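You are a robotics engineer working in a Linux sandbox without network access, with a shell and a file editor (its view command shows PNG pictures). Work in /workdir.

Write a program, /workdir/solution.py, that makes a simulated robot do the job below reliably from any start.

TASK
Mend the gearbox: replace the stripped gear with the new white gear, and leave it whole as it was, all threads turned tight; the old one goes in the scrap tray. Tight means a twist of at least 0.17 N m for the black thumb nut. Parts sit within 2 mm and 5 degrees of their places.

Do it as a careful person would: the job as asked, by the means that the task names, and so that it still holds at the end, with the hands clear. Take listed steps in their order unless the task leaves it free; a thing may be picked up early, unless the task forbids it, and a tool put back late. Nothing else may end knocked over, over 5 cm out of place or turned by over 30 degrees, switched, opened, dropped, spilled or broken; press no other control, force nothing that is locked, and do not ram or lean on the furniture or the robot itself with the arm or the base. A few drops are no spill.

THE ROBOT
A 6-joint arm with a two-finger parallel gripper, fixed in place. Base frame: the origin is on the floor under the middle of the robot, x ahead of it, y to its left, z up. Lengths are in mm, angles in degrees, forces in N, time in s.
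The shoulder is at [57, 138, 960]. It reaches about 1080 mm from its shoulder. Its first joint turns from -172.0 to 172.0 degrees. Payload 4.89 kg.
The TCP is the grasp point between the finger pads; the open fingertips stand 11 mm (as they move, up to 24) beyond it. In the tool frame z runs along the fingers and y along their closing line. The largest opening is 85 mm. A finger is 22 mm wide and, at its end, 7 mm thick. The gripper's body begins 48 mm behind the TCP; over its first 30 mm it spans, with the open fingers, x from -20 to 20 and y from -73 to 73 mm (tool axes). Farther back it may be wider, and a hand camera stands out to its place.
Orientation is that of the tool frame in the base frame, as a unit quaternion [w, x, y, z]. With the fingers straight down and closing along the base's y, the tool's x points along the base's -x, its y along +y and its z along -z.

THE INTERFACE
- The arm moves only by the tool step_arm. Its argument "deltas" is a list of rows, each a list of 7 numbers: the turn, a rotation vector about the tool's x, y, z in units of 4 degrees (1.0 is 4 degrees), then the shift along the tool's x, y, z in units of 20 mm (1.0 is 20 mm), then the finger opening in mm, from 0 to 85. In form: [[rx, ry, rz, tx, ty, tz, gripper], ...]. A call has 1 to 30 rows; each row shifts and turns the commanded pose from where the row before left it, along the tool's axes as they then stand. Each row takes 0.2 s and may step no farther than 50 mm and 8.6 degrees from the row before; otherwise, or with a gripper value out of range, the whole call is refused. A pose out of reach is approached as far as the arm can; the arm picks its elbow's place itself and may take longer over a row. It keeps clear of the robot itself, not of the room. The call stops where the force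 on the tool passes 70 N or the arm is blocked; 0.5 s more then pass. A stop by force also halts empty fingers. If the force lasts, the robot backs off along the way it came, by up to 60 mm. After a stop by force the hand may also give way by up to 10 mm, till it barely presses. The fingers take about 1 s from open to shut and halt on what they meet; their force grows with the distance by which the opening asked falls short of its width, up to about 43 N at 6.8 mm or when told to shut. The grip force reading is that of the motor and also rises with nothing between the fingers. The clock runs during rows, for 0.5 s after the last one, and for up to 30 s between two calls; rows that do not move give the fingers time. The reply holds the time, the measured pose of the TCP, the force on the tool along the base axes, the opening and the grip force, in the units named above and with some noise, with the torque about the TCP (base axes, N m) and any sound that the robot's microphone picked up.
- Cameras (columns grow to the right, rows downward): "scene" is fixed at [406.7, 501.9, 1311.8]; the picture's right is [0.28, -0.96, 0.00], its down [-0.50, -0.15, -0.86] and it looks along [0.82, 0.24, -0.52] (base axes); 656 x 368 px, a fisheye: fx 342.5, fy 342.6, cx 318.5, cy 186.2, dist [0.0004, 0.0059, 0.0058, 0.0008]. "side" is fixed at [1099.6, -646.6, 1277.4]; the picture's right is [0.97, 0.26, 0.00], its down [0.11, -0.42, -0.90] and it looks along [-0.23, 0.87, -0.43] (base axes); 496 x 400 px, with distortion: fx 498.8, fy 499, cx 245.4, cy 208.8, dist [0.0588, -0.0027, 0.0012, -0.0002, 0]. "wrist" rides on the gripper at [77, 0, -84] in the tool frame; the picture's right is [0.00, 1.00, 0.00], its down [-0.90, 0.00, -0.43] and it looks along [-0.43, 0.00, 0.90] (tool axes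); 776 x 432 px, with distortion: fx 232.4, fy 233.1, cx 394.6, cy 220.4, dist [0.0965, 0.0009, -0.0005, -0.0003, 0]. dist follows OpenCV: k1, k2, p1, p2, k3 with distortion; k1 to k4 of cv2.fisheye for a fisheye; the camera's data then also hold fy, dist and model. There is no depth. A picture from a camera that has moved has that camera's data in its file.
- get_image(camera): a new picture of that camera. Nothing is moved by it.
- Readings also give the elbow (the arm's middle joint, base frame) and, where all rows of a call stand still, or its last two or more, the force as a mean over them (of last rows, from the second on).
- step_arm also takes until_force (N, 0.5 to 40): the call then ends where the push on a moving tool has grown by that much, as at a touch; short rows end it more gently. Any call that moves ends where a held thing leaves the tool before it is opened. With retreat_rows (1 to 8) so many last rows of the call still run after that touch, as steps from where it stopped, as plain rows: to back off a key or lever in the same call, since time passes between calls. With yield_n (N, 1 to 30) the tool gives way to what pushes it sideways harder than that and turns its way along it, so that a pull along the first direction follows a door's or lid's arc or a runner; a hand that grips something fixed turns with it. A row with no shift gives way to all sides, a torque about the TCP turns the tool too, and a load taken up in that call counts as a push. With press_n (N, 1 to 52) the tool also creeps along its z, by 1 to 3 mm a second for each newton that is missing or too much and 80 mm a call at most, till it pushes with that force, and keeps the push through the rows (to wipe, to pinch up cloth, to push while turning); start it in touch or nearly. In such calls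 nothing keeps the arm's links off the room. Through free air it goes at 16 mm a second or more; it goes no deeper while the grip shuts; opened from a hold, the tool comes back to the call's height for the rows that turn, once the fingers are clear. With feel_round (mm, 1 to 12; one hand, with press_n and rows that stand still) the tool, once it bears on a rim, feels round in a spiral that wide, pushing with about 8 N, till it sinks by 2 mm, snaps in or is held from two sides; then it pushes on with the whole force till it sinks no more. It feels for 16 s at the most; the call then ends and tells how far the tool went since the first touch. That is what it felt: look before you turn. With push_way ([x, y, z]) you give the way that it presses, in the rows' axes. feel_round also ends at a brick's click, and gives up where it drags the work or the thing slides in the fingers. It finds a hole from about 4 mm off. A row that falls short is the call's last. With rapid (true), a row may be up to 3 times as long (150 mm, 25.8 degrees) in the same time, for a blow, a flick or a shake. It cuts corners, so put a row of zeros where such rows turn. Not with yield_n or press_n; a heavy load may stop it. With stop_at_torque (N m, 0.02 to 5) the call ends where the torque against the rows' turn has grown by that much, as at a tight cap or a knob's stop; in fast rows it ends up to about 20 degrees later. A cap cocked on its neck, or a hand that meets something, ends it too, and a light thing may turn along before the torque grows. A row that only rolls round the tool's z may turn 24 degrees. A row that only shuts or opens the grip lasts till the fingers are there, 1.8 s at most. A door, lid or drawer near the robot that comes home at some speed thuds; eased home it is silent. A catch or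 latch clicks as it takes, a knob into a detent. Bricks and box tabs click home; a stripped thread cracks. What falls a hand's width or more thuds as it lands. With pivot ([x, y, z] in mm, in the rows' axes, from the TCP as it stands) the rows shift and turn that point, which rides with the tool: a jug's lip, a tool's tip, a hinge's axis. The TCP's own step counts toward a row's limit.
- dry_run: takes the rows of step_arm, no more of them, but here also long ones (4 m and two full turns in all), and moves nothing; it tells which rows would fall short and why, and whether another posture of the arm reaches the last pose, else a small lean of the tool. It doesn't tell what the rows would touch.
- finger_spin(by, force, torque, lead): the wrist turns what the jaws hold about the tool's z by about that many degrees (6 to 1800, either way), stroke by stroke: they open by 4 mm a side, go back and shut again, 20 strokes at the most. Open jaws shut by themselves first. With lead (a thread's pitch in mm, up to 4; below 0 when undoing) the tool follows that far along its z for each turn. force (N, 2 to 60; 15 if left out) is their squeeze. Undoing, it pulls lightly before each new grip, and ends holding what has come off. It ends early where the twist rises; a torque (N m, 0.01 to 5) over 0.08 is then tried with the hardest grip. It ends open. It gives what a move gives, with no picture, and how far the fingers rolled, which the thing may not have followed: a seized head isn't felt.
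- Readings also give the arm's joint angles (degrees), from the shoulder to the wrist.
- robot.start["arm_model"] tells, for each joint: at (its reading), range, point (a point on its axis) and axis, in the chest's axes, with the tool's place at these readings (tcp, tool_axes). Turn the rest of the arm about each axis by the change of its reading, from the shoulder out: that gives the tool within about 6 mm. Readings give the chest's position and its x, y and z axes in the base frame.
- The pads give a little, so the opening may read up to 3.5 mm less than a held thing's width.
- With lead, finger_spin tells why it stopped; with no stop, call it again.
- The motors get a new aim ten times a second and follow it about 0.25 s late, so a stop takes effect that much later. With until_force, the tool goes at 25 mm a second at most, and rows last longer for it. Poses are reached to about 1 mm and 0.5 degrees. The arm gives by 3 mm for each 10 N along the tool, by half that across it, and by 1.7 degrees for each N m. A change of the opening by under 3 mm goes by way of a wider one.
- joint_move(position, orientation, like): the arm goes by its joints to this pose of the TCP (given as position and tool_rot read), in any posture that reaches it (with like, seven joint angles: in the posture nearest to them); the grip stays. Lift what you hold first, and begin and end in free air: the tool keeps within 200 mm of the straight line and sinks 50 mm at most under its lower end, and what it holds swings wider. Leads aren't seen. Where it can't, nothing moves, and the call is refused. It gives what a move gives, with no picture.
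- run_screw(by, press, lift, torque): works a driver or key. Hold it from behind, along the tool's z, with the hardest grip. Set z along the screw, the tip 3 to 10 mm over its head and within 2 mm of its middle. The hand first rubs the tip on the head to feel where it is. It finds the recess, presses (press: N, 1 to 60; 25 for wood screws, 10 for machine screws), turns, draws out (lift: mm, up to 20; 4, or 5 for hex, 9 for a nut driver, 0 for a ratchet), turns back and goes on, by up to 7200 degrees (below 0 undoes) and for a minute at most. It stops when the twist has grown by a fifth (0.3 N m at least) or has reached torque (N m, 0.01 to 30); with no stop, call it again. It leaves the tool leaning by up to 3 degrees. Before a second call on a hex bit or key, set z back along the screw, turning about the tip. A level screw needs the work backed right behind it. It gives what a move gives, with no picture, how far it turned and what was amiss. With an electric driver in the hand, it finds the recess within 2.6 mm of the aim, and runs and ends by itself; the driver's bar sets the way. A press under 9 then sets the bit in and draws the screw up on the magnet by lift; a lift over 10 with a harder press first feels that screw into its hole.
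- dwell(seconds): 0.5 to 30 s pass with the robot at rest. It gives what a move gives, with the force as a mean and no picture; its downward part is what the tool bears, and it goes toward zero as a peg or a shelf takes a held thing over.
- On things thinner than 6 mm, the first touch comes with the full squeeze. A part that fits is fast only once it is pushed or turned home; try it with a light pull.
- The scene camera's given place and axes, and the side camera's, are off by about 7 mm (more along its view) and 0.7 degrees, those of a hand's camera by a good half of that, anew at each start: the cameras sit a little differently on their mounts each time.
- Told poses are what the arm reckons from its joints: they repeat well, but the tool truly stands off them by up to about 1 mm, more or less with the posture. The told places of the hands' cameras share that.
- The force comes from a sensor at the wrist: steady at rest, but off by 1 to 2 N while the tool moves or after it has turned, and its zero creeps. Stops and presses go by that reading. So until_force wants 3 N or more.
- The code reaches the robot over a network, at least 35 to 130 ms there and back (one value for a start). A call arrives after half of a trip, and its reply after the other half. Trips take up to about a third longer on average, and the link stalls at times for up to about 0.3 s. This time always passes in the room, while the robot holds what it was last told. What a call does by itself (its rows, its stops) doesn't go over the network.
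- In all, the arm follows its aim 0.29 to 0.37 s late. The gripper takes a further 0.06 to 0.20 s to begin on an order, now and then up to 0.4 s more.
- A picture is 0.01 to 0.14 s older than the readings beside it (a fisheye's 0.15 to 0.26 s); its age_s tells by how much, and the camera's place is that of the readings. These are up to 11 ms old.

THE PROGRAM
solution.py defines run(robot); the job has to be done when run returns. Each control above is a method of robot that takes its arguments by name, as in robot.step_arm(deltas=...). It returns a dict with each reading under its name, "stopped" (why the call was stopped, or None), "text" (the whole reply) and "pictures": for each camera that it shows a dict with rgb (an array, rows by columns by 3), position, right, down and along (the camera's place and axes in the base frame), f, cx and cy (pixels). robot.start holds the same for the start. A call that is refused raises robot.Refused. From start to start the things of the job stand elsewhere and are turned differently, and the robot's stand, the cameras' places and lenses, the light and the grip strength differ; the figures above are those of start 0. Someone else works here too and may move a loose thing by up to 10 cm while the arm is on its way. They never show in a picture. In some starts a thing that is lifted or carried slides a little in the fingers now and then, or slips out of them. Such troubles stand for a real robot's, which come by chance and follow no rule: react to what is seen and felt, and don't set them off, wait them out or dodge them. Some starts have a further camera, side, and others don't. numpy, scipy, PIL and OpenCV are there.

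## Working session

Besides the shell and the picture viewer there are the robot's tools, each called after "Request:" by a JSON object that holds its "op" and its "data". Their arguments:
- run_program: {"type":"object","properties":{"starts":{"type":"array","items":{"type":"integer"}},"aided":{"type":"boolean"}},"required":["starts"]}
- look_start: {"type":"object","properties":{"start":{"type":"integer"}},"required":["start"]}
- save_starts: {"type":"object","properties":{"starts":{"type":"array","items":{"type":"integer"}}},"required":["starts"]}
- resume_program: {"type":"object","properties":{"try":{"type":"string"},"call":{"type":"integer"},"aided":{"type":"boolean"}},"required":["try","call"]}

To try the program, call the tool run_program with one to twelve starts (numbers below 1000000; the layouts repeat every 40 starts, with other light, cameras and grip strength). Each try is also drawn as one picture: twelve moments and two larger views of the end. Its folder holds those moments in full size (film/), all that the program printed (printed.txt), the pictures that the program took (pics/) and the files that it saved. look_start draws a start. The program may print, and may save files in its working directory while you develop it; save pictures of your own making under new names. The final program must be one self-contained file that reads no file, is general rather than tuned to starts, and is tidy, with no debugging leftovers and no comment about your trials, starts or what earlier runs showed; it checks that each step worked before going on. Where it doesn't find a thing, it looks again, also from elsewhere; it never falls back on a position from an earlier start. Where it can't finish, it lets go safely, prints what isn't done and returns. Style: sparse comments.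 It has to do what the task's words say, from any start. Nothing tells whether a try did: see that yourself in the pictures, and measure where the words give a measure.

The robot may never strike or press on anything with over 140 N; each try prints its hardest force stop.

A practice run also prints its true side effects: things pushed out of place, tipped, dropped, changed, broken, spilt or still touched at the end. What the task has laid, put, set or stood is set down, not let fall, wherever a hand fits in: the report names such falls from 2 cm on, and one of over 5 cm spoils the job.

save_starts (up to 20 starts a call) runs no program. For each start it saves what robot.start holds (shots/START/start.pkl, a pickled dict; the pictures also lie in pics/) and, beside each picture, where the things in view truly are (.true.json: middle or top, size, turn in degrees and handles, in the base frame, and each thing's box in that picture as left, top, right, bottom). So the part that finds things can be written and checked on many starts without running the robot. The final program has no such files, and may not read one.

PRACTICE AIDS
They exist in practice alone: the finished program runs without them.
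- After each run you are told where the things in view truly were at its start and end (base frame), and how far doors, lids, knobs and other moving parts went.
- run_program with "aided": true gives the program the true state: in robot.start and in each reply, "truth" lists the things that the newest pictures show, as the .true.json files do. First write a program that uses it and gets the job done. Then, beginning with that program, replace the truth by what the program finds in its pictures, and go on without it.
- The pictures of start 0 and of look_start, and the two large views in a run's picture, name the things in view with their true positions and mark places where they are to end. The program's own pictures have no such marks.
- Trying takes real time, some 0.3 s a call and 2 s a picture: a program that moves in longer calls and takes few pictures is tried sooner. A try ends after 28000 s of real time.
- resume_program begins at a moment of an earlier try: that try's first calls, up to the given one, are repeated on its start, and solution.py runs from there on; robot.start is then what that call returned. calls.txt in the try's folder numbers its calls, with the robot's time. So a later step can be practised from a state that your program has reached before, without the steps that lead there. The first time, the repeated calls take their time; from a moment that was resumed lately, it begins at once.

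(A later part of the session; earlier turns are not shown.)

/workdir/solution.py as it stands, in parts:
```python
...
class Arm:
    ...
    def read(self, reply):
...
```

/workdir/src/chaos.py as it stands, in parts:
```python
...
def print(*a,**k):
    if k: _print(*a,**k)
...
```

Request:
{"op": "run_program", "data": {"starts": [148,149,150,151,152,153,154,155,156,157,158,159]}}

```text
start 148: the program ran to its end; ended at 907 s after 516 calls; force stops 0; side effects: none; picture: runs/053_start148/film.png
truly, at the start (base frame, mm): gearbox frame middle [600.0, 428.0, 788.0], turned -48.0 degrees; gearbox cover middle [600.0, 428.0, 824.0], turned -48.0 degrees; white gear middle [513.0, 696.0, 768.0], turned 178.0 degrees; blue gear middle [607.0, 420.0, 805.0], turned -48.0 degrees; green gear middle [630.0, 394.0, 809.0], turned -48.0 degrees; black thumb nut middle [543.0, 492.0, 826.0], turned -48.0 degrees; black thumb nut middle [656.0, 365.0, 826.0], turned -48.0 degrees; stripped gear middle [586.0, 447.0, 801.0], turned -48.0 degrees; tray scrap top [751.0, 301.0, 754.0], turned -44.0 degrees; spares tray middle [477.0, 644.0, 754.0], turned -73.0 degrees
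truly, at the end (base frame, mm): gearbox frame middle [600.0, 428.0, 788.0], turned -48.0 degrees; gearbox cover middle [600.0, 428.0, 824.0], turned -48.0 degrees; white gear middle [585.0, 446.0, 801.0], turned 132.0 degrees; blue gear middle [608.0, 420.0, 805.0], turned 132.0 degrees; green gear middle [630.0, 394.0, 809.0], turned -123.0 degrees; black thumb nut middle [544.0, 492.0, 826.0], turned 91.0 degrees; black thumb nut middle [657.0, 365.0, 826.0], turned 108.0 degrees; stripped gear middle [750.0, 299.0, 768.0], turned 135.0 degrees; tray scrap top [751.0, 301.0, 754.0], turned -44.0 degrees; scrap tray middle [751.0, 301.0, 760.0], turned -44.0 degrees; white knight middle [782.0, 625.0, 770.0], turned 59.0 degrees; white queen middle [804.0, 604.0, 772.0], turned -33.0 degrees; white bishop middle [794.0, 615.0, 771.0], turned -16.0 degrees; white rook middle [772.0, 636.0, 770.0], turned -16.0 degrees; white king middle [815.0, 593.0, 773.0], turned -45.0 degrees; white bishop middle [827.0, 582.0, 771.0], turned -19.0 degrees
truly, parts that move: carton lid turns from 0 (shut) to 150 (open) degrees: -0 at the start, -0 to -0 on the way, -0 at the end; clock start and pause key slides from 0 (shut) to 2 (open) mm: -0 at the start, -0 to -0 on the way, -0 at the end; clock lever turns from -4 (shut) to 4 (open) degrees: 3.5 at the start, 3.5 to 3.5 on the way, 3.5 at the end; clock plus one minute key slides from 0 (shut) to 2 (open) mm: -0 at the start, -0 to -0 on the way, -0 at the end; far chessboard half turns from 180 (shut) to 0 (open) degrees: -0 at the start, -0 to -0 on the way, -0 at the end

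start 149: the program ran to its end; ended at 862 s after 506 calls; force stops 0; side effects: none; picture: runs/053_start149/film.png
truly, at the start (base frame, mm): gearbox frame middle [787.0, 497.0, 788.0], turned -47.0 degrees; gearbox cover middle [787.0, 497.0, 824.0], turned -47.0 degrees; white gear middle [633.0, 392.0, 764.0], turned -87.0 degrees; blue gear middle [794.0, 489.0, 805.0], turned -47.0 degrees; green gear middle [818.0, 464.0, 809.0], turned -47.0 degrees; black thumb nut middle [729.0, 560.0, 826.0], turned -47.0 degrees; black thumb nut middle [844.0, 435.0, 826.0], turned -47.0 degrees; stripped gear middle [772.0, 516.0, 801.0], turned -47.0 degrees; tray scrap top [786.0, 233.0, 754.0], turned -27.0 degrees; spares tray middle [520.0, 571.0, 754.0], turned -35.0 degrees
truly, at the end (base frame, mm): gearbox frame middle [787.0, 498.0, 788.0], turned -48.0 degrees; gearbox cover middle [787.0, 498.0, 824.0], turned -47.0 degrees; white gear middle [771.0, 515.0, 801.0], turned -48.0 degrees; blue gear middle [794.0, 489.0, 805.0], turned 133.0 degrees; green gear middle [817.0, 464.0, 809.0], turned -93.0 degrees; black thumb nut middle [729.0, 560.0, 826.0], turned 116.0 degrees; black thumb nut middle [844.0, 435.0, 826.0], turned 86.0 degrees; stripped gear middle [786.0, 229.0, 768.0], turned 150.0 degrees; tray scrap top [786.0, 233.0, 754.0], turned -27.0 degrees; white rook middle [843.0, 565.0, 770.0], turned -16.0 degrees; white knight middle [853.0, 554.0, 770.0], turned 59.0 degrees; white bishop middle [865.0, 544.0, 771.0], turned -16.0 degrees; white queen middle [875.0, 533.0, 772.0], turned -33.0 degrees; white pawn middle [853.0, 577.0, 768.0], turned -52.0 degrees; white pawn middle [865.0, 566.0, 768.0],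 turned -46.0 degrees; white king middle [886.0, 522.0, 773.0], turned -45.0 degrees
truly, parts that move: carton lid turns from 0 (shut) to 150 (open) degrees: -0 at the start, -0 to -0 on the way, -0 at the end; far chessboard half turns from 180 (shut) to 0 (open) degrees: -0 at the start, -0 to -0 on the way, -0 at the end

start 150: the program ran to its end; ended at 883 s after 537 calls; force stops 0; side effects: none; picture: runs/053_start150/film.png
truly, at the start (base frame, mm): gearbox frame middle [680.0, 388.0, 788.0], turned -70.0 degrees; gearbox cover middle [680.0, 388.0, 824.0], turned -70.0 degrees; white gear middle [518.0, 597.0, 768.0], turned -177.0 degrees; blue gear middle [684.0, 378.0, 805.0], turned -70.0 degrees; green gear middle [696.0, 345.0, 809.0], turned -70.0 degrees; black thumb nut middle [650.0, 468.0, 826.0], turned -70.0 degrees; black thumb nut middle [709.0, 308.0, 826.0], turned -70.0 degrees; stripped gear middle [674.0, 411.0, 801.0], turned -70.0 degrees; tray scrap top [868.0, 233.0, 754.0], turned -12.0 degrees
truly, at the end (base frame, mm): gearbox frame middle [681.0, 388.0, 788.0], turned -69.0 degrees; gearbox cover middle [681.0, 388.0, 824.0], turned -69.0 degrees; white gear middle [672.0, 410.0, 801.0], turned 111.0 degrees; blue gear middle [685.0, 378.0, 805.0], turned -69.0 degrees; green gear middle [697.0, 345.0, 809.0], turned 66.0 degrees; black thumb nut middle [651.0, 468.0, 826.0], turned 80.0 degrees; black thumb nut middle [710.0, 308.0, 826.0], turned 161.0 degrees; stripped gear middle [866.0, 233.0, 768.0], turned 75.0 degrees; tray scrap top [868.0, 233.0, 754.0], turned -12.0 degrees; white knight middle [853.0, 554.0, 770.0], turned 59.0 degrees; white queen middle [875.0, 533.0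, 772.0], turned -33.0 degrees; white rook middle [843.0, 565.0, 770.0], turned -16.0 degrees; white bishop middle [865.0, 544.0, 771.0], turned -16.0 degrees; white king middle [886.0, 522.0, 773.0], turned -45.0 degrees; white bishop middle [897.0, 511.0, 771.0], turned -19.0 degrees; white knight middle [908.0, 500.0, 770.0], turned 49.0 degrees
truly, parts that move: carton lid turns from 0 (shut) to 150 (open) degrees: -0 at the start, -0 to -0 on the way, -0 at the end; far chessboard half turns from 180 (shut) to 0 (open) degrees: -0 at the start, -0 to -0 on the way, -0 at the end

start 151: the program ran to its end; ended at 891 s after 514 calls; force stops 0; side effects: none; picture: runs/053_start151/film.png
truly, at the start (base frame, mm): gearbox frame middle [571.0, 486.0, 788.0], turned -48.0 degrees; gearbox cover middle [571.0, 486.0, 824.0], turned -48.0 degrees; white gear middle [410.0, 655.0, 768.0], turned -167.0 degrees; blue gear middle [579.0, 478.0, 805.0], turned -48.0 degrees; green gear middle [602.0, 452.0, 809.0], turned -48.0 degrees; black thumb nut middle [514.0, 549.0, 826.0], turned -48.0 degrees; black thumb nut middle [628.0, 423.0, 826.0], turned -48.0 degrees; stripped gear middle [557.0, 504.0, 801.0], turned -48.0 degrees; tray scrap top [727.0, 331.0, 754.0], turned -33.0 degrees
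truly, at the end (base frame, mm): gearbox frame middle [571.0, 487.0, 788.0], turned -48.0 degrees; gearbox cover middle [572.0, 487.0, 824.0], turned -48.0 degrees; white gear middle [556.0, 504.0, 801.0], turned -155.0 degrees; blue gear middle [579.0, 478.0, 805.0], turned -49.0 degrees; green gear middle [602.0, 453.0, 809.0], turned 117.0 degrees; black thumb nut middle [514.0, 549.0, 826.0], turned 74.0 degrees; black thumb nut middle [629.0, 424.0, 826.0], turned -152.0 degrees; stripped gear middle [728.0, 333.0, 768.0], turned 0.0 degrees; tray scrap top [727.0, 331.0, 754.0], turned -33.0 degrees; white knight middle [747.0, 660.0, 770.0], turned 59.0 degrees; white rook middle [737.0, 671.0, 770.0], turned -16.0 degrees; white bishop middle [759.0, 650.0, 771.0], turned -16.0 degrees; white queen middle [769.0, 639.0, 772.0], turned -33.0 degrees; white king middle [780.0, 628.0, 773.0], turned -45.0 degrees; white bishop middle [791.0, 617.0, 771.0], turned -19.0 degrees; white knight middle [802.0, 606.0, 770.0], turned 49.0 degrees
truly, parts that move: carton lid turns from 0 (shut) to 150 (open) degrees: -0 at the start, -0 to -0 on the way, -0 at the end; clock start and pause key slides from 0 (shut) to 2 (open) mm: -0 at the start, -0 to -0 on the way, -0 at the end; clock lever turns from -4 (shut) to 4 (open) degrees: 3.5 at the start, 3.5 to 3.5 on the way, 3.5 at the end

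start 152: the program ran to its end; ended at 901 s after 515 calls; force stops 0; side effects: none; picture: runs/053_start152/film.png
truly, at the start (base frame, mm): gearbox frame middle [713.0, 436.0, 788.0], turned 0.0 degrees; gearbox cover middle [713.0, 436.0, 824.0], turned 0.0 degrees; white gear middle [480.0, 555.0, 768.0], turned 17.0 degrees; blue gear middle [724.0, 436.0, 805.0], turned 0.0 degrees; green gear middle [758.0, 436.0, 809.0], turned 0.0 degrees; black thumb nut middle [628.0, 436.0, 826.0], turned 0.0 degrees; black thumb nut middle [798.0, 436.0, 826.0], turned 0.0 degrees; stripped gear middle [690.0, 438.0, 801.0], turned 0.0 degrees; tray scrap top [824.0, 290.0, 754.0], turned -43.0 degrees; scrap tray middle [824.0, 290.0, 760.0], turned -43.0 degrees
truly, at the end (base frame, mm): gearbox frame middle [713.0, 436.0, 788.0], turned 0.0 degrees; gearbox cover middle [713.0, 436.0, 824.0], turned 0.0 degrees; white gear middle [690.0, 436.0, 801.0], turned 75.0 degrees; blue gear middle [724.0, 436.0, 805.0], turned -1.0 degrees; green gear middle [759.0, 436.0, 809.0], turned 0.0 degrees; black thumb nut middle [628.0, 436.0, 826.0], turned 140.0 degrees; black thumb nut middle [798.0, 436.0, 826.0], turned 139.0 degrees; stripped gear middle [823.0, 288.0, 768.0], turned 120.0 degrees; tray scrap top [824.0, 290.0, 754.0], turned -43.0 degrees; white rook middle [843.0, 565.0, 770.0], turned -16.0 degrees; white knight middle [853.0, 554.0, 770.0], turned 59.0 degrees; white bishop middle [865.0, 544.0, 771.0], turned -16.0 degrees; white queen middle [875.0, 533.0, 772.0], turned -33.0 degrees; white pawn middle [853.0, 577.0, 768.0], turned -52.0 degrees; white pawn middle [865.0, 566.0, 768.0], turned -46.0 degrees;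 white king middle [886.0, 522.0, 773.0], turned -45.0 degrees
truly, parts that move: carton lid turns from 0 (shut) to 150 (open) degrees: -0 at the start, -0 to -0 on the way, -0 at the end; clock lever turns from -4 (shut) to 4 (open) degrees: 3.5 at the start, 3.5 to 3.5 on the way, 3.5 at the end; clock start and pause key slides from 0 (shut) to 2 (open) mm: -0 at the start, -0 to -0 on the way, -0 at the end; clock plus one minute key slides from 0 (shut) to 2 (open) mm: -0 at the start, -0 to -0 on the way, -0 at the end

start 153: the program ran to its end; ended at 852 s after 498 calls; force stops 0; side effects: none; picture: runs/053_start153/film.png
truly, at the start (base frame, mm): gearbox frame middle [701.0, 379.0, 788.0], turned -30.0 degrees; gearbox cover middle [701.0, 379.0, 824.0], turned -30.0 degrees; white gear middle [494.0, 571.0, 768.0], turned -11.0 degrees; blue gear middle [711.0, 374.0, 805.0], turned -30.0 degrees; green gear middle [740.0, 356.0, 809.0], turned -30.0 degrees; black thumb nut middle [627.0, 422.0, 826.0], turned -30.0 degrees; black thumb nut middle [775.0, 337.0, 826.0], turned -30.0 degrees; stripped gear middle [682.0, 393.0, 801.0], turned -30.0 degrees; tray scrap top [824.0, 220.0, 754.0], turned -48.0 degrees
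truly, at the end (base frame, mm): gearbox frame middle [700.0, 380.0, 788.0], turned -30.0 degrees; gearbox cover middle [701.0, 380.0, 824.0], turned -30.0 degrees; white gear middle [681.0, 391.0, 801.0], turned 44.0 degrees; blue gear middle [710.0, 374.0, 805.0], turned -31.0 degrees; green gear middle [740.0, 356.0, 809.0], turned -14.0 degrees; black thumb nut middle [627.0, 422.0, 826.0], turned 124.0 degrees; black thumb nut middle [774.0, 337.0, 826.0], turned 110.0 degrees; stripped gear middle [823.0, 220.0, 768.0], turned 91.0 degrees; tray scrap top [824.0, 220.0, 754.0], turned -48.0 degrees; white knight middle [853.0, 554.0, 770.0], turned 59.0 degrees; white rook middle [843.0, 565.0, 770.0], turned -16.0 degrees; white queen middle [875.0, 533.0, 772.0], turned -33.0 degrees; white bishop middle [865.0, 544.0, 771.0], turned -16.0 degrees; white king middle [886.0, 522.0, 773.0], turned -45.0 degrees; white bishop middle [897.0, 511.0, 771.0], turned -19.0 degrees; white knight middle [908.0, 500.0, 770.0], turned 49.0 degrees
truly, parts that move: carton lid turns from 0 (shut) to 150 (open) degrees: -0 at the start, -0 to -0 on the way, -0 at the end; far chessboard half turns from 180 (shut) to 0 (open) degrees: -0 at the start, -0 to -0 on the way, -0 at the end

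start 154: the program ran to its end; ended at 900 s after 528 calls; force stops 0; side effects: none; picture: runs/053_start154/film.png
truly, at the start (base frame, mm): gearbox frame middle [774.0, 459.0, 788.0], turned -19.0 degrees; gearbox cover middle [774.0, 459.0, 824.0], turned -19.0 degrees; white gear middle [691.0, 321.0, 764.0], turned -39.0 degrees; blue gear middle [785.0, 455.0, 805.0], turned -19.0 degrees; green gear middle [818.0, 444.0, 809.0], turned -19.0 degrees; black thumb nut middle [694.0, 486.0, 826.0], turned -19.0 degrees; black thumb nut middle [855.0, 431.0, 826.0], turned -19.0 degrees; stripped gear middle [753.0, 468.0, 801.0], turned -19.0 degrees; tray scrap top [854.0, 213.0, 754.0], turned -56.0 degrees
truly, at the end (base frame, mm): gearbox frame middle [774.0, 459.0, 788.0], turned -19.0 degrees; gearbox cover middle [775.0, 459.0, 824.0], turned -19.0 degrees; white gear middle [752.0, 466.0, 801.0], turned 177.0 degrees; blue gear middle [785.0, 455.0, 805.0], turned -12.0 degrees; green gear middle [818.0, 444.0, 809.0], turned 10.0 degrees; black thumb nut middle [694.0, 486.0, 826.0], turned 128.0 degrees; black thumb nut middle [855.0, 431.0, 826.0], turned -18.0 degrees; stripped gear middle [855.0, 214.0, 768.0], turned 8.0 degrees; tray scrap top [854.0, 213.0, 754.0], turned -56.0 degrees; white rook middle [843.0, 565.0, 770.0], turned -16.0 degrees; white knight middle [853.0, 554.0, 770.0], turned 59.0 degrees; white bishop middle [865.0, 544.0, 771.0], turned -16.0 degrees; white queen middle [875.0, 533.0, 772.0], turned -33.0 degrees; white king middle [886.0, 522.0, 773.0], turned -45.0 degrees; white pawn middle [865.0, 566.0, 768.0], turned -46.0 degrees; white pawn middle [853.0, 577.0, 768.0], turned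 -52.0 degrees
truly, parts that move: carton lid turns from 0 (shut) to 150 (open) degrees: -0 at the start, -0 to -0 on the way, -0 at the end; clock start and pause key slides from 0 (shut) to 2 (open) mm: -0 at the start, -0 to -0 on the way, -0 at the end; clock lever turns from -4 (shut) to 4 (open) degrees: 3.5 at the start, 3.5 to 3.5 on the way, 3.5 at the end; far chessboard half turns from 180 (shut) to 0 (open) degrees: -0 at the start, -0 to -0 on the way, -0 at the end

start 155: the program ran to its end; ended at 853 s after 514 calls; force stops 0; side effects: none; picture: runs/053_start155/film.png
truly, at the start (base frame, mm): gearbox frame middle [737.0, 570.0, 788.0], turned -45.0 degrees; gearbox cover middle [737.0, 570.0, 824.0], turned -45.0 degrees; white gear middle [593.0, 537.0, 764.0], turned -16.0 degrees; blue gear middle [745.0, 563.0, 805.0], turned -45.0 degrees; green gear middle [769.0, 538.0, 809.0], turned -45.0 degrees; black thumb nut middle [676.0, 630.0, 826.0], turned -45.0 degrees; black thumb nut middle [797.0, 511.0, 826.0], turned -45.0 degrees; stripped gear middle [722.0, 588.0, 801.0], turned -45.0 degrees; tray scrap top [855.0, 364.0, 754.0], turned -50.0 degrees
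truly, at the end (base frame, mm): gearbox frame middle [736.0, 571.0, 788.0], turned -45.0 degrees; gearbox cover middle [737.0, 571.0, 824.0], turned -45.0 degrees; white gear middle [720.0, 587.0, 801.0], turned -45.0 degrees; blue gear middle [744.0, 563.0, 805.0], turned -15.0 degrees; green gear middle [769.0, 539.0, 809.0], turned 64.0 degrees; black thumb nut middle [676.0, 630.0, 826.0], turned 65.0 degrees; black thumb nut middle [797.0, 511.0, 826.0], turned -41.0 degrees; stripped gear middle [854.0, 362.0, 768.0], turned 75.0 degrees; tray scrap top [855.0, 364.0, 754.0], turned -50.0 degrees; white knight middle [818.0, 660.0, 770.0], turned 59.0 degrees; white rook middle [807.0, 672.0, 770.0], turned -16.0 degrees; white bishop middle [829.0, 651.0, 771.0], turned -16.0 degrees; white queen middle [840.0, 640.0, 772.0], turned -33.0 degrees; white king middle [851.0, 628.0, 773.0], turned -45.0 degrees; white bishop middle [862.0, 617.0, 771.0], turned -19.0 degrees; white pawn middle [829.0, 672.0, 768.0], turned -46.0 degrees
truly, parts that move: carton lid turns from 0 (shut) to 150 (open) degrees: -0 at the start, -0 to -0 on the way, -0 at the end; clock start and pause key slides from 0 (shut) to 2 (open) mm: -0 at the start, -0 to -0 on the way, -0 at the end; clock lever turns from -4 (shut) to 4 (open) degrees: 3.5 at the start, 3.5 to 3.5 on the way, 3.5 at the end

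start 156: the program ran to its end; ended at 888 s after 510 calls; force stops 0; side effects: none; picture: runs/053_start156/film.png
truly, at the start (base frame, mm): gearbox frame middle [715.0, 317.0, 788.0], turned -59.0 degrees; gearbox cover middle [715.0, 317.0, 824.0], turned -59.0 degrees; white gear middle [552.0, 460.0, 768.0], turned 90.0 degrees; blue gear middle [720.0, 307.0, 805.0], turned -59.0 degrees; green gear middle [738.0, 278.0, 809.0], turned -59.0 degrees; black thumb nut middle [671.0, 390.0, 826.0], turned -59.0 degrees; black thumb nut middle [758.0, 244.0, 826.0], turned -59.0 degrees; stripped gear middle [705.0, 338.0, 801.0], turned -59.0 degrees; tray scrap top [893.0, 194.0, 754.0], turned -64.0 degrees
truly, at the end (base frame, mm): gearbox frame middle [715.0, 317.0, 788.0], turned -60.0 degrees; gearbox cover middle [715.0, 317.0, 824.0], turned -59.0 degrees; white gear middle [703.0, 337.0, 801.0], turned 121.0 degrees; blue gear middle [720.0, 307.0, 805.0], turned -60.0 degrees; green gear middle [738.0, 277.0, 809.0], turned -89.0 degrees; black thumb nut middle [671.0, 390.0, 826.0], turned 108.0 degrees; black thumb nut middle [758.0, 243.0, 826.0], turned -179.0 degrees; stripped gear middle [893.0, 194.0, 768.0], turned 60.0 degrees; tray scrap top [893.0, 194.0, 754.0], turned -64.0 degrees; scrap tray middle [893.0, 194.0, 760.0], turned -64.0 degrees; white queen middle [910.0, 498.0, 772.0], turned -33.0 degrees; white king middle [922.0, 487.0, 773.0], turned -45.0 degrees; white bishop middle [900.0, 509.0, 771.0], turned -16.0 degrees; white knight middle [889.0, 519.0, 770.0], turned 59.0 degrees; white bishop middle [933.0, 476.0, 771.0], turned -19.0 degrees; white rook middle [878.0, 530.0, 770.0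], turned -16.0 degrees
truly, parts that move: carton lid turns from 0 (shut) to 150 (open) degrees: -0 at the start, -0 to -0 on the way, -0 at the end

start 157: the program ran to its end; ended at 884 s after 520 calls; force stops 0; side effects: none; picture: runs/053_start157/film.png
truly, at the start (base frame, mm): gearbox frame middle [642.0, 474.0, 788.0], turned -48.0 degrees; gearbox cover middle [642.0, 474.0, 824.0], turned -48.0 degrees; white gear middle [480.0, 642.0, 768.0], turned 78.0 degrees; blue gear middle [649.0, 466.0, 805.0], turned -48.0 degrees; green gear middle [672.0, 440.0, 809.0], turned -48.0 degrees; black thumb nut middle [584.0, 537.0, 826.0], turned -48.0 degrees; black thumb nut middle [699.0, 411.0, 826.0], turned -48.0 degrees; stripped gear middle [628.0, 493.0, 801.0], turned -48.0 degrees; tray scrap top [833.0, 370.0, 754.0], turned -29.0 degrees
truly, at the end (base frame, mm): gearbox frame middle [642.0, 475.0, 788.0], turned -48.0 degrees; gearbox cover middle [642.0, 475.0, 824.0], turned -48.0 degrees; white gear middle [626.0, 492.0, 801.0], turned 132.0 degrees; blue gear middle [650.0, 467.0, 805.0], turned -48.0 degrees; green gear middle [673.0, 441.0, 809.0], turned -64.0 degrees; black thumb nut middle [585.0, 538.0, 826.0], turned 73.0 degrees; black thumb nut middle [699.0, 412.0, 826.0], turned 102.0 degrees; stripped gear middle [832.0, 367.0, 768.0], turned 150.0 degrees; tray scrap top [833.0, 370.0, 754.0], turned -29.0 degrees; scrap tray middle [833.0, 370.0, 760.0], turned -29.0 degrees; white knight middle [818.0, 660.0, 770.0], turned 59.0 degrees; white rook middle [808.0, 671.0, 770.0], turned -16.0 degrees; white queen middle [840.0, 639.0, 772.0], turned -33.0 degrees; white bishop middle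 [829.0, 650.0, 771.0], turned -16.0 degrees; white king middle [851.0, 628.0, 773.0], turned -45.0 degrees; white bishop middle [862.0, 617.0, 771.0], turned -19.0 degrees
truly, parts that move: carton lid turns from 0 (shut) to 150 (open) degrees: -0 at the start, -0 to -0 on the way, -0 at the end; clock start and pause key slides from 0 (shut) to 2 (open) mm: -0 at the start, -0 to -0 on the way, -0 at the end; clock lever turns from -4 (shut) to 4 (open) degrees: 3.5 at the start, 3.5 to 3.5 on the way, 3.5 at the end; clock plus one minute key slides from 0 (shut) to 2 (open) mm: -0 at the start, -0 to -0 on the way, -0 at the end; clock reset key slides from 0 (shut) to 2 (open) mm: -0 at the start, -0 to -0 on the way, -0 at the end

start 158: the program ran to its end; ended at 819 s after 485 calls; force stops 0; side effects: none; picture: runs/053_start158/film.png
truly, at the start (base frame, mm): gearbox frame middle [620.0, 466.0, 788.0], turned -1.0 degrees; gearbox cover middle [620.0, 466.0, 824.0], turned -1.0 degrees; white gear middle [387.0, 570.0, 768.0], turned 175.0 degrees; blue gear middle [632.0, 466.0, 805.0], turned -1.0 degrees; green gear middle [666.0, 466.0, 809.0], turned -1.0 degrees; black thumb nut middle [535.0, 467.0, 826.0], turned -1.0 degrees; black thumb nut middle [705.0, 466.0, 826.0], turned -1.0 degrees; stripped gear middle [597.0, 469.0, 801.0], turned -1.0 degrees; tray scrap top [693.0, 259.0, 754.0], turned -68.0 degrees; scrap tray middle [693.0, 259.0, 760.0], turned -68.0 degrees
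truly, at the end (base frame, mm): gearbox frame middle [621.0, 467.0, 788.0], turned -1.0 degrees; gearbox cover middle [621.0, 467.0, 824.0], turned -1.0 degrees; white gear middle [597.0, 467.0, 801.0], turned -2.0 degrees; blue gear middle [632.0, 466.0, 805.0], turned 179.0 degrees; green gear middle [666.0, 466.0, 809.0], turned -76.0 degrees; black thumb nut middle [536.0, 468.0, 826.0], turned 152.0 degrees; black thumb nut middle [706.0, 466.0, 826.0], turned 123.0 degrees; stripped gear middle [691.0, 257.0, 768.0], turned 105.0 degrees; tray scrap top [693.0, 259.0, 754.0], turned -68.0 degrees; white rook middle [737.0, 601.0, 770.0], turned -16.0 degrees; white knight middle [747.0, 589.0, 770.0], turned 59.0 degrees; white bishop middle [759.0, 579.0, 771.0], turned -16.0 degrees; white queen middle [769.0, 569.0, 772.0], turned -33.0 degrees; white pawn middle [747.0, 613.0, 768.0], turned -52.0 degrees; white king middle [780.0, 557.0, 773.0], turned -45.0 degrees; white pawn middle [759.0, 601.0, 768.0], turned -46.0 degrees
truly, parts that move: carton lid turns from 0 (shut) to 150 (open) degrees: -0 at the start, -0 to -0 on the way, -0 at the end; clock start and pause key slides from 0 (shut) to 2 (open) mm: -0 at the start, -0 to -0 on the way, -0 at the end; clock lever turns from -4 (shut) to 4 (open) degrees: 3.5 at the start, 3.5 to 3.5 on the way, 3.5 at the end

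start 159: the program ran to its end; ended at 891 s after 507 calls; force stops 0; side effects: none; picture: runs/053_start159/film.png
truly, at the start (base frame, mm): gearbox frame middle [687.0, 581.0, 788.0], turned -46.0 degrees; gearbox cover middle [687.0, 581.0, 824.0], turned -46.0 degrees; white gear middle [426.0, 662.0, 768.0], turned 113.0 degrees; blue gear middle [695.0, 573.0, 805.0], turned -46.0 degrees; green gear middle [719.0, 548.0, 809.0], turned -46.0 degrees; black thumb nut middle [629.0, 643.0, 826.0], turned -46.0 degrees; black thumb nut middle [746.0, 520.0, 826.0], turned -46.0 degrees; stripped gear middle [673.0, 599.0, 801.0], turned -46.0 degrees; tray scrap top [573.0, 478.0, 754.0], turned -168.0 degrees; scrap tray middle [573.0, 478.0, 760.0], turned -168.0 degrees; spares tray middle [446.0, 659.0, 754.0], turned -55.0 degrees
truly, at the end (base frame, mm): gearbox frame middle [688.0, 581.0, 788.0], turned -46.0 degrees; gearbox cover middle [689.0, 581.0, 824.0], turned -46.0 degrees; white gear middle [672.0, 598.0, 801.0], turned 149.0 degrees; blue gear middle [696.0, 573.0, 805.0], turned -49.0 degrees; green gear middle [720.0, 548.0, 809.0], turned -90.0 degrees; black thumb nut middle [630.0, 642.0, 826.0], turned 93.0 degrees; black thumb nut middle [747.0, 520.0, 826.0], turned -20.0 degrees; stripped gear middle [573.0, 480.0, 768.0], turned -8.0 degrees; tray scrap top [573.0, 478.0, 754.0], turned -168.0 degrees; white queen middle [769.0, 640.0, 772.0], turned -33.0 degrees; white knight middle [747.0, 660.0, 770.0], turned 59.0 degrees; white bishop middle [758.0, 650.0, 771.0], turned -16.0 degrees; white rook middle [737.0, 672.0, 770.0], turned -16.0 degrees; white king middle [780.0, 628.0, 773.0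], turned -45.0 degrees; white bishop middle [791.0, 617.0, 771.0], turned -19.0 degrees; white pawn middle [769.0, 662.0, 768.0], turned -19.0 degrees
truly, parts that move: carton lid turns from 0 (shut) to 150 (open) degrees: -0 at the start, -0 to -0 on the way, -0 at the end; clock start and pause key slides from 0 (shut) to 2 (open) mm: -0 at the start, -0 to -0 on the way, -0 at the end; clock lever turns from -4 (shut) to 4 (open) degrees: 3.5 at the start, 3.5 to 3.5 on the way, 3.5 at the end; clock plus one minute key slides from 0 (shut) to 2 (open) mm: -0 at the start, -0 to -0 on the way, -0 at the end
```

```bash
cd /workdir && cmp solution.py final_candidate_4.py && echo same && python -c "import ast;ast.parse(open('solution.py').read());print('ok')" && wc -l solution.py && grep -n "open(\|truth\|imwrite\|pickle\|np.save\|np.load" solution.py; grep -n "print(" solution.py; ls runs | tail -15; for d in runs/052_* runs/053_*; do echo -n "$d pics: "; grep -c get_image $d/calls.txt; done
```

```text
same
ok
1414 solution.py
659:    def is_open(self, point):
866:                     for score, pose in spot(view, centre, 280) if self.desk.is_open(pose)]
1410:        print(f"Stopped: {trouble}. Not done: " + "; ".join(step[0] for step in steps))
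1414:        print(f"The hand couldn't be lifted clear: {trouble}.")
051_start146
051_start147
052_start147
053_start148
053_start149
053_start150
053_start151
053_start152
053_start153
053_start154
053_start155
053_start156
053_start157
053_start158
053_start159
runs/052_start147 pics: 72
runs/053_start148 pics: 65
runs/053_start149 pics: 65
runs/053_start150 pics: 71
runs/053_start151 pics: 67
runs/053_start152 pics: 65
runs/053_start153 pics: 65
runs/053_start154 pics: 66
runs/053_start155 pics: 65
runs/053_start156 pics: 65
runs/053_start157 pics: 71
runs/053_start158 pics: 65
runs/053_start159 pics: 65
```

```bash
cd /workdir && for d in runs/052_* runs/053_*; do echo -n "$d: "; awk '{ if ($4=="get_image"){printf "%d ", n; n=0} else n++ }' $d/calls.txt; echo; done; ls runs/052_*; head -5 runs/052_*/calls.txt
```

```text
runs/052_start147: 1 1 1 1 1 1 1 1 2 1 1 1 2 1 50 1 55 1 16 1 16 1 15 1 7 6 1 5 2 2 1 12 1 7 7 2 1 8 1 7 7 2 1 11 1 7 2 2 1 6 1 1 7 7 2 1 11 1 5 5 2 1 70 1 5 7 2 1 63 1 1 1 
runs/053_start148: 1 1 1 1 1 1 1 1 2 1 1 1 2 1 53 1 56 1 11 1 15 1 16 1 11 6 1 5 6 2 1 10 1 4 2 2 1 10 1 7 7 2 1 11 1 7 7 2 1 9 1 7 7 2 1 64 1 7 2 2 1 62 1 1 1 
runs/053_start149: 1 1 1 1 1 1 1 1 2 1 1 1 2 1 56 1 56 1 16 1 16 1 16 1 6 6 1 7 7 2 1 11 1 2 2 2 1 7 1 7 6 2 1 7 1 6 7 2 1 11 1 2 2 2 1 60 1 7 4 2 1 65 1 1 1 
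runs/053_start150: 1 1 1 1 1 1 2 1 1 2 1 1 2 1 55 1 52 1 13 1 16 1 16 1 11 6 1 7 6 2 1 11 1 3 2 2 1 8 1 2 2 2 1 6 1 7 4 4 1 1 1 5 7 2 1 11 1 7 7 2 1 65 1 7 7 2 1 66 1 1 1 
runs/053_start151: 1 1 1 1 1 1 1 1 2 1 1 1 2 1 49 1 56 1 12 1 15 1 12 1 6 6 1 7 7 2 1 24 1 7 7 2 1 12 1 4 2 2 1 1 1 6 1 2 7 2 1 11 1 3 2 2 1 61 1 7 7 2 1 64 1 1 1 
runs/053_start152: 1 1 1 1 1 1 1 1 2 1 1 1 2 1 55 1 55 1 12 1 15 1 16 1 11 6 1 3 2 2 1 8 1 7 7 2 1 11 1 7 3 2 1 10 1 7 3 2 1 7 1 7 7 2 1 64 1 7 7 2 1 64 1 1 1 
runs/053_start153: 1 1 1 1 1 1 1 1 2 1 1 1 2 1 50 1 55 1 16 1 11 1 14 1 11 6 1 7 7 2 1 12 1 7 7 2 1 12 1 6 2 2 1 11 1 5 7 2 1 11 1 2 2 2 1 58 1 4 2 2 1 59 1 1 1 
runs/053_start154: 1 1 1 1 1 1 1 1 2 1 1 1 2 1 51 1 51 1 11 1 13 1 16 1 8 6 1 7 7 2 1 14 1 5 7 2 1 7 1 4 2 2 1 13 1 1 7 7 2 1 11 1 7 7 2 1 66 1 7 7 2 1 71 1 1 1 
runs/053_start155: 1 1 1 1 1 1 1 1 2 1 1 1 2 1 54 1 56 1 14 1 11 1 16 1 11 6 1 7 7 2 1 10 1 7 7 2 1 12 1 6 2 2 1 11 1 4 7 2 1 11 1 2 7 2 1 65 1 3 2 2 1 62 1 1 1 
runs/053_start156: 1 1 1 1 1 1 1 1 2 1 1 1 2 1 51 1 55 1 16 1 11 1 16 1 6 6 1 5 2 2 1 12 1 7 5 2 1 11 1 7 4 2 1 11 1 7 3 2 1 7 1 7 7 2 1 63 1 7 7 2 1 63 1 1 1 
runs/053_start157: 1 1 1 1 1 1 1 1 2 1 1 1 2 1 54 1 57 1 12 1 15 1 11 1 6 6 1 6 2 2 1 12 1 3 2 2 1 8 1 4 5 2 1 7 1 7 3 5 1 1 1 5 7 2 1 11 1 3 2 2 1 66 1 7 7 2 1 64 1 1 1 
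runs/053_start158: 1 1 1 1 1 1 1 1 2 1 1 1 2 1 56 1 50 1 16 1 16 1 15 1 7 6 1 3 2 2 1 12 1 5 2 2 1 12 1 5 2 2 1 7 1 7 4 2 1 7 1 2 2 2 1 57 1 7 7 2 1 62 1 1 1 
runs/053_start159: 1 1 1 1 1 1 1 1 2 1 1 1 2 1 51 1 50 1 12 1 13 1 15 1 6 6 1 7 7 2 1 17 1 5 7 2 1 7 1 5 2 2 1 11 1 7 7 2 1 11 1 7 2 2 1 59 1 7 7 2 1 65 1 1 1 
calls.txt
film
film.png
pics
printed.txt
solution.py
1 3.4 s step_arm
2 3.5 s get_image
3 7.1 s step_arm
4 7.2 s get_image
5 11.0 s step_arm
```

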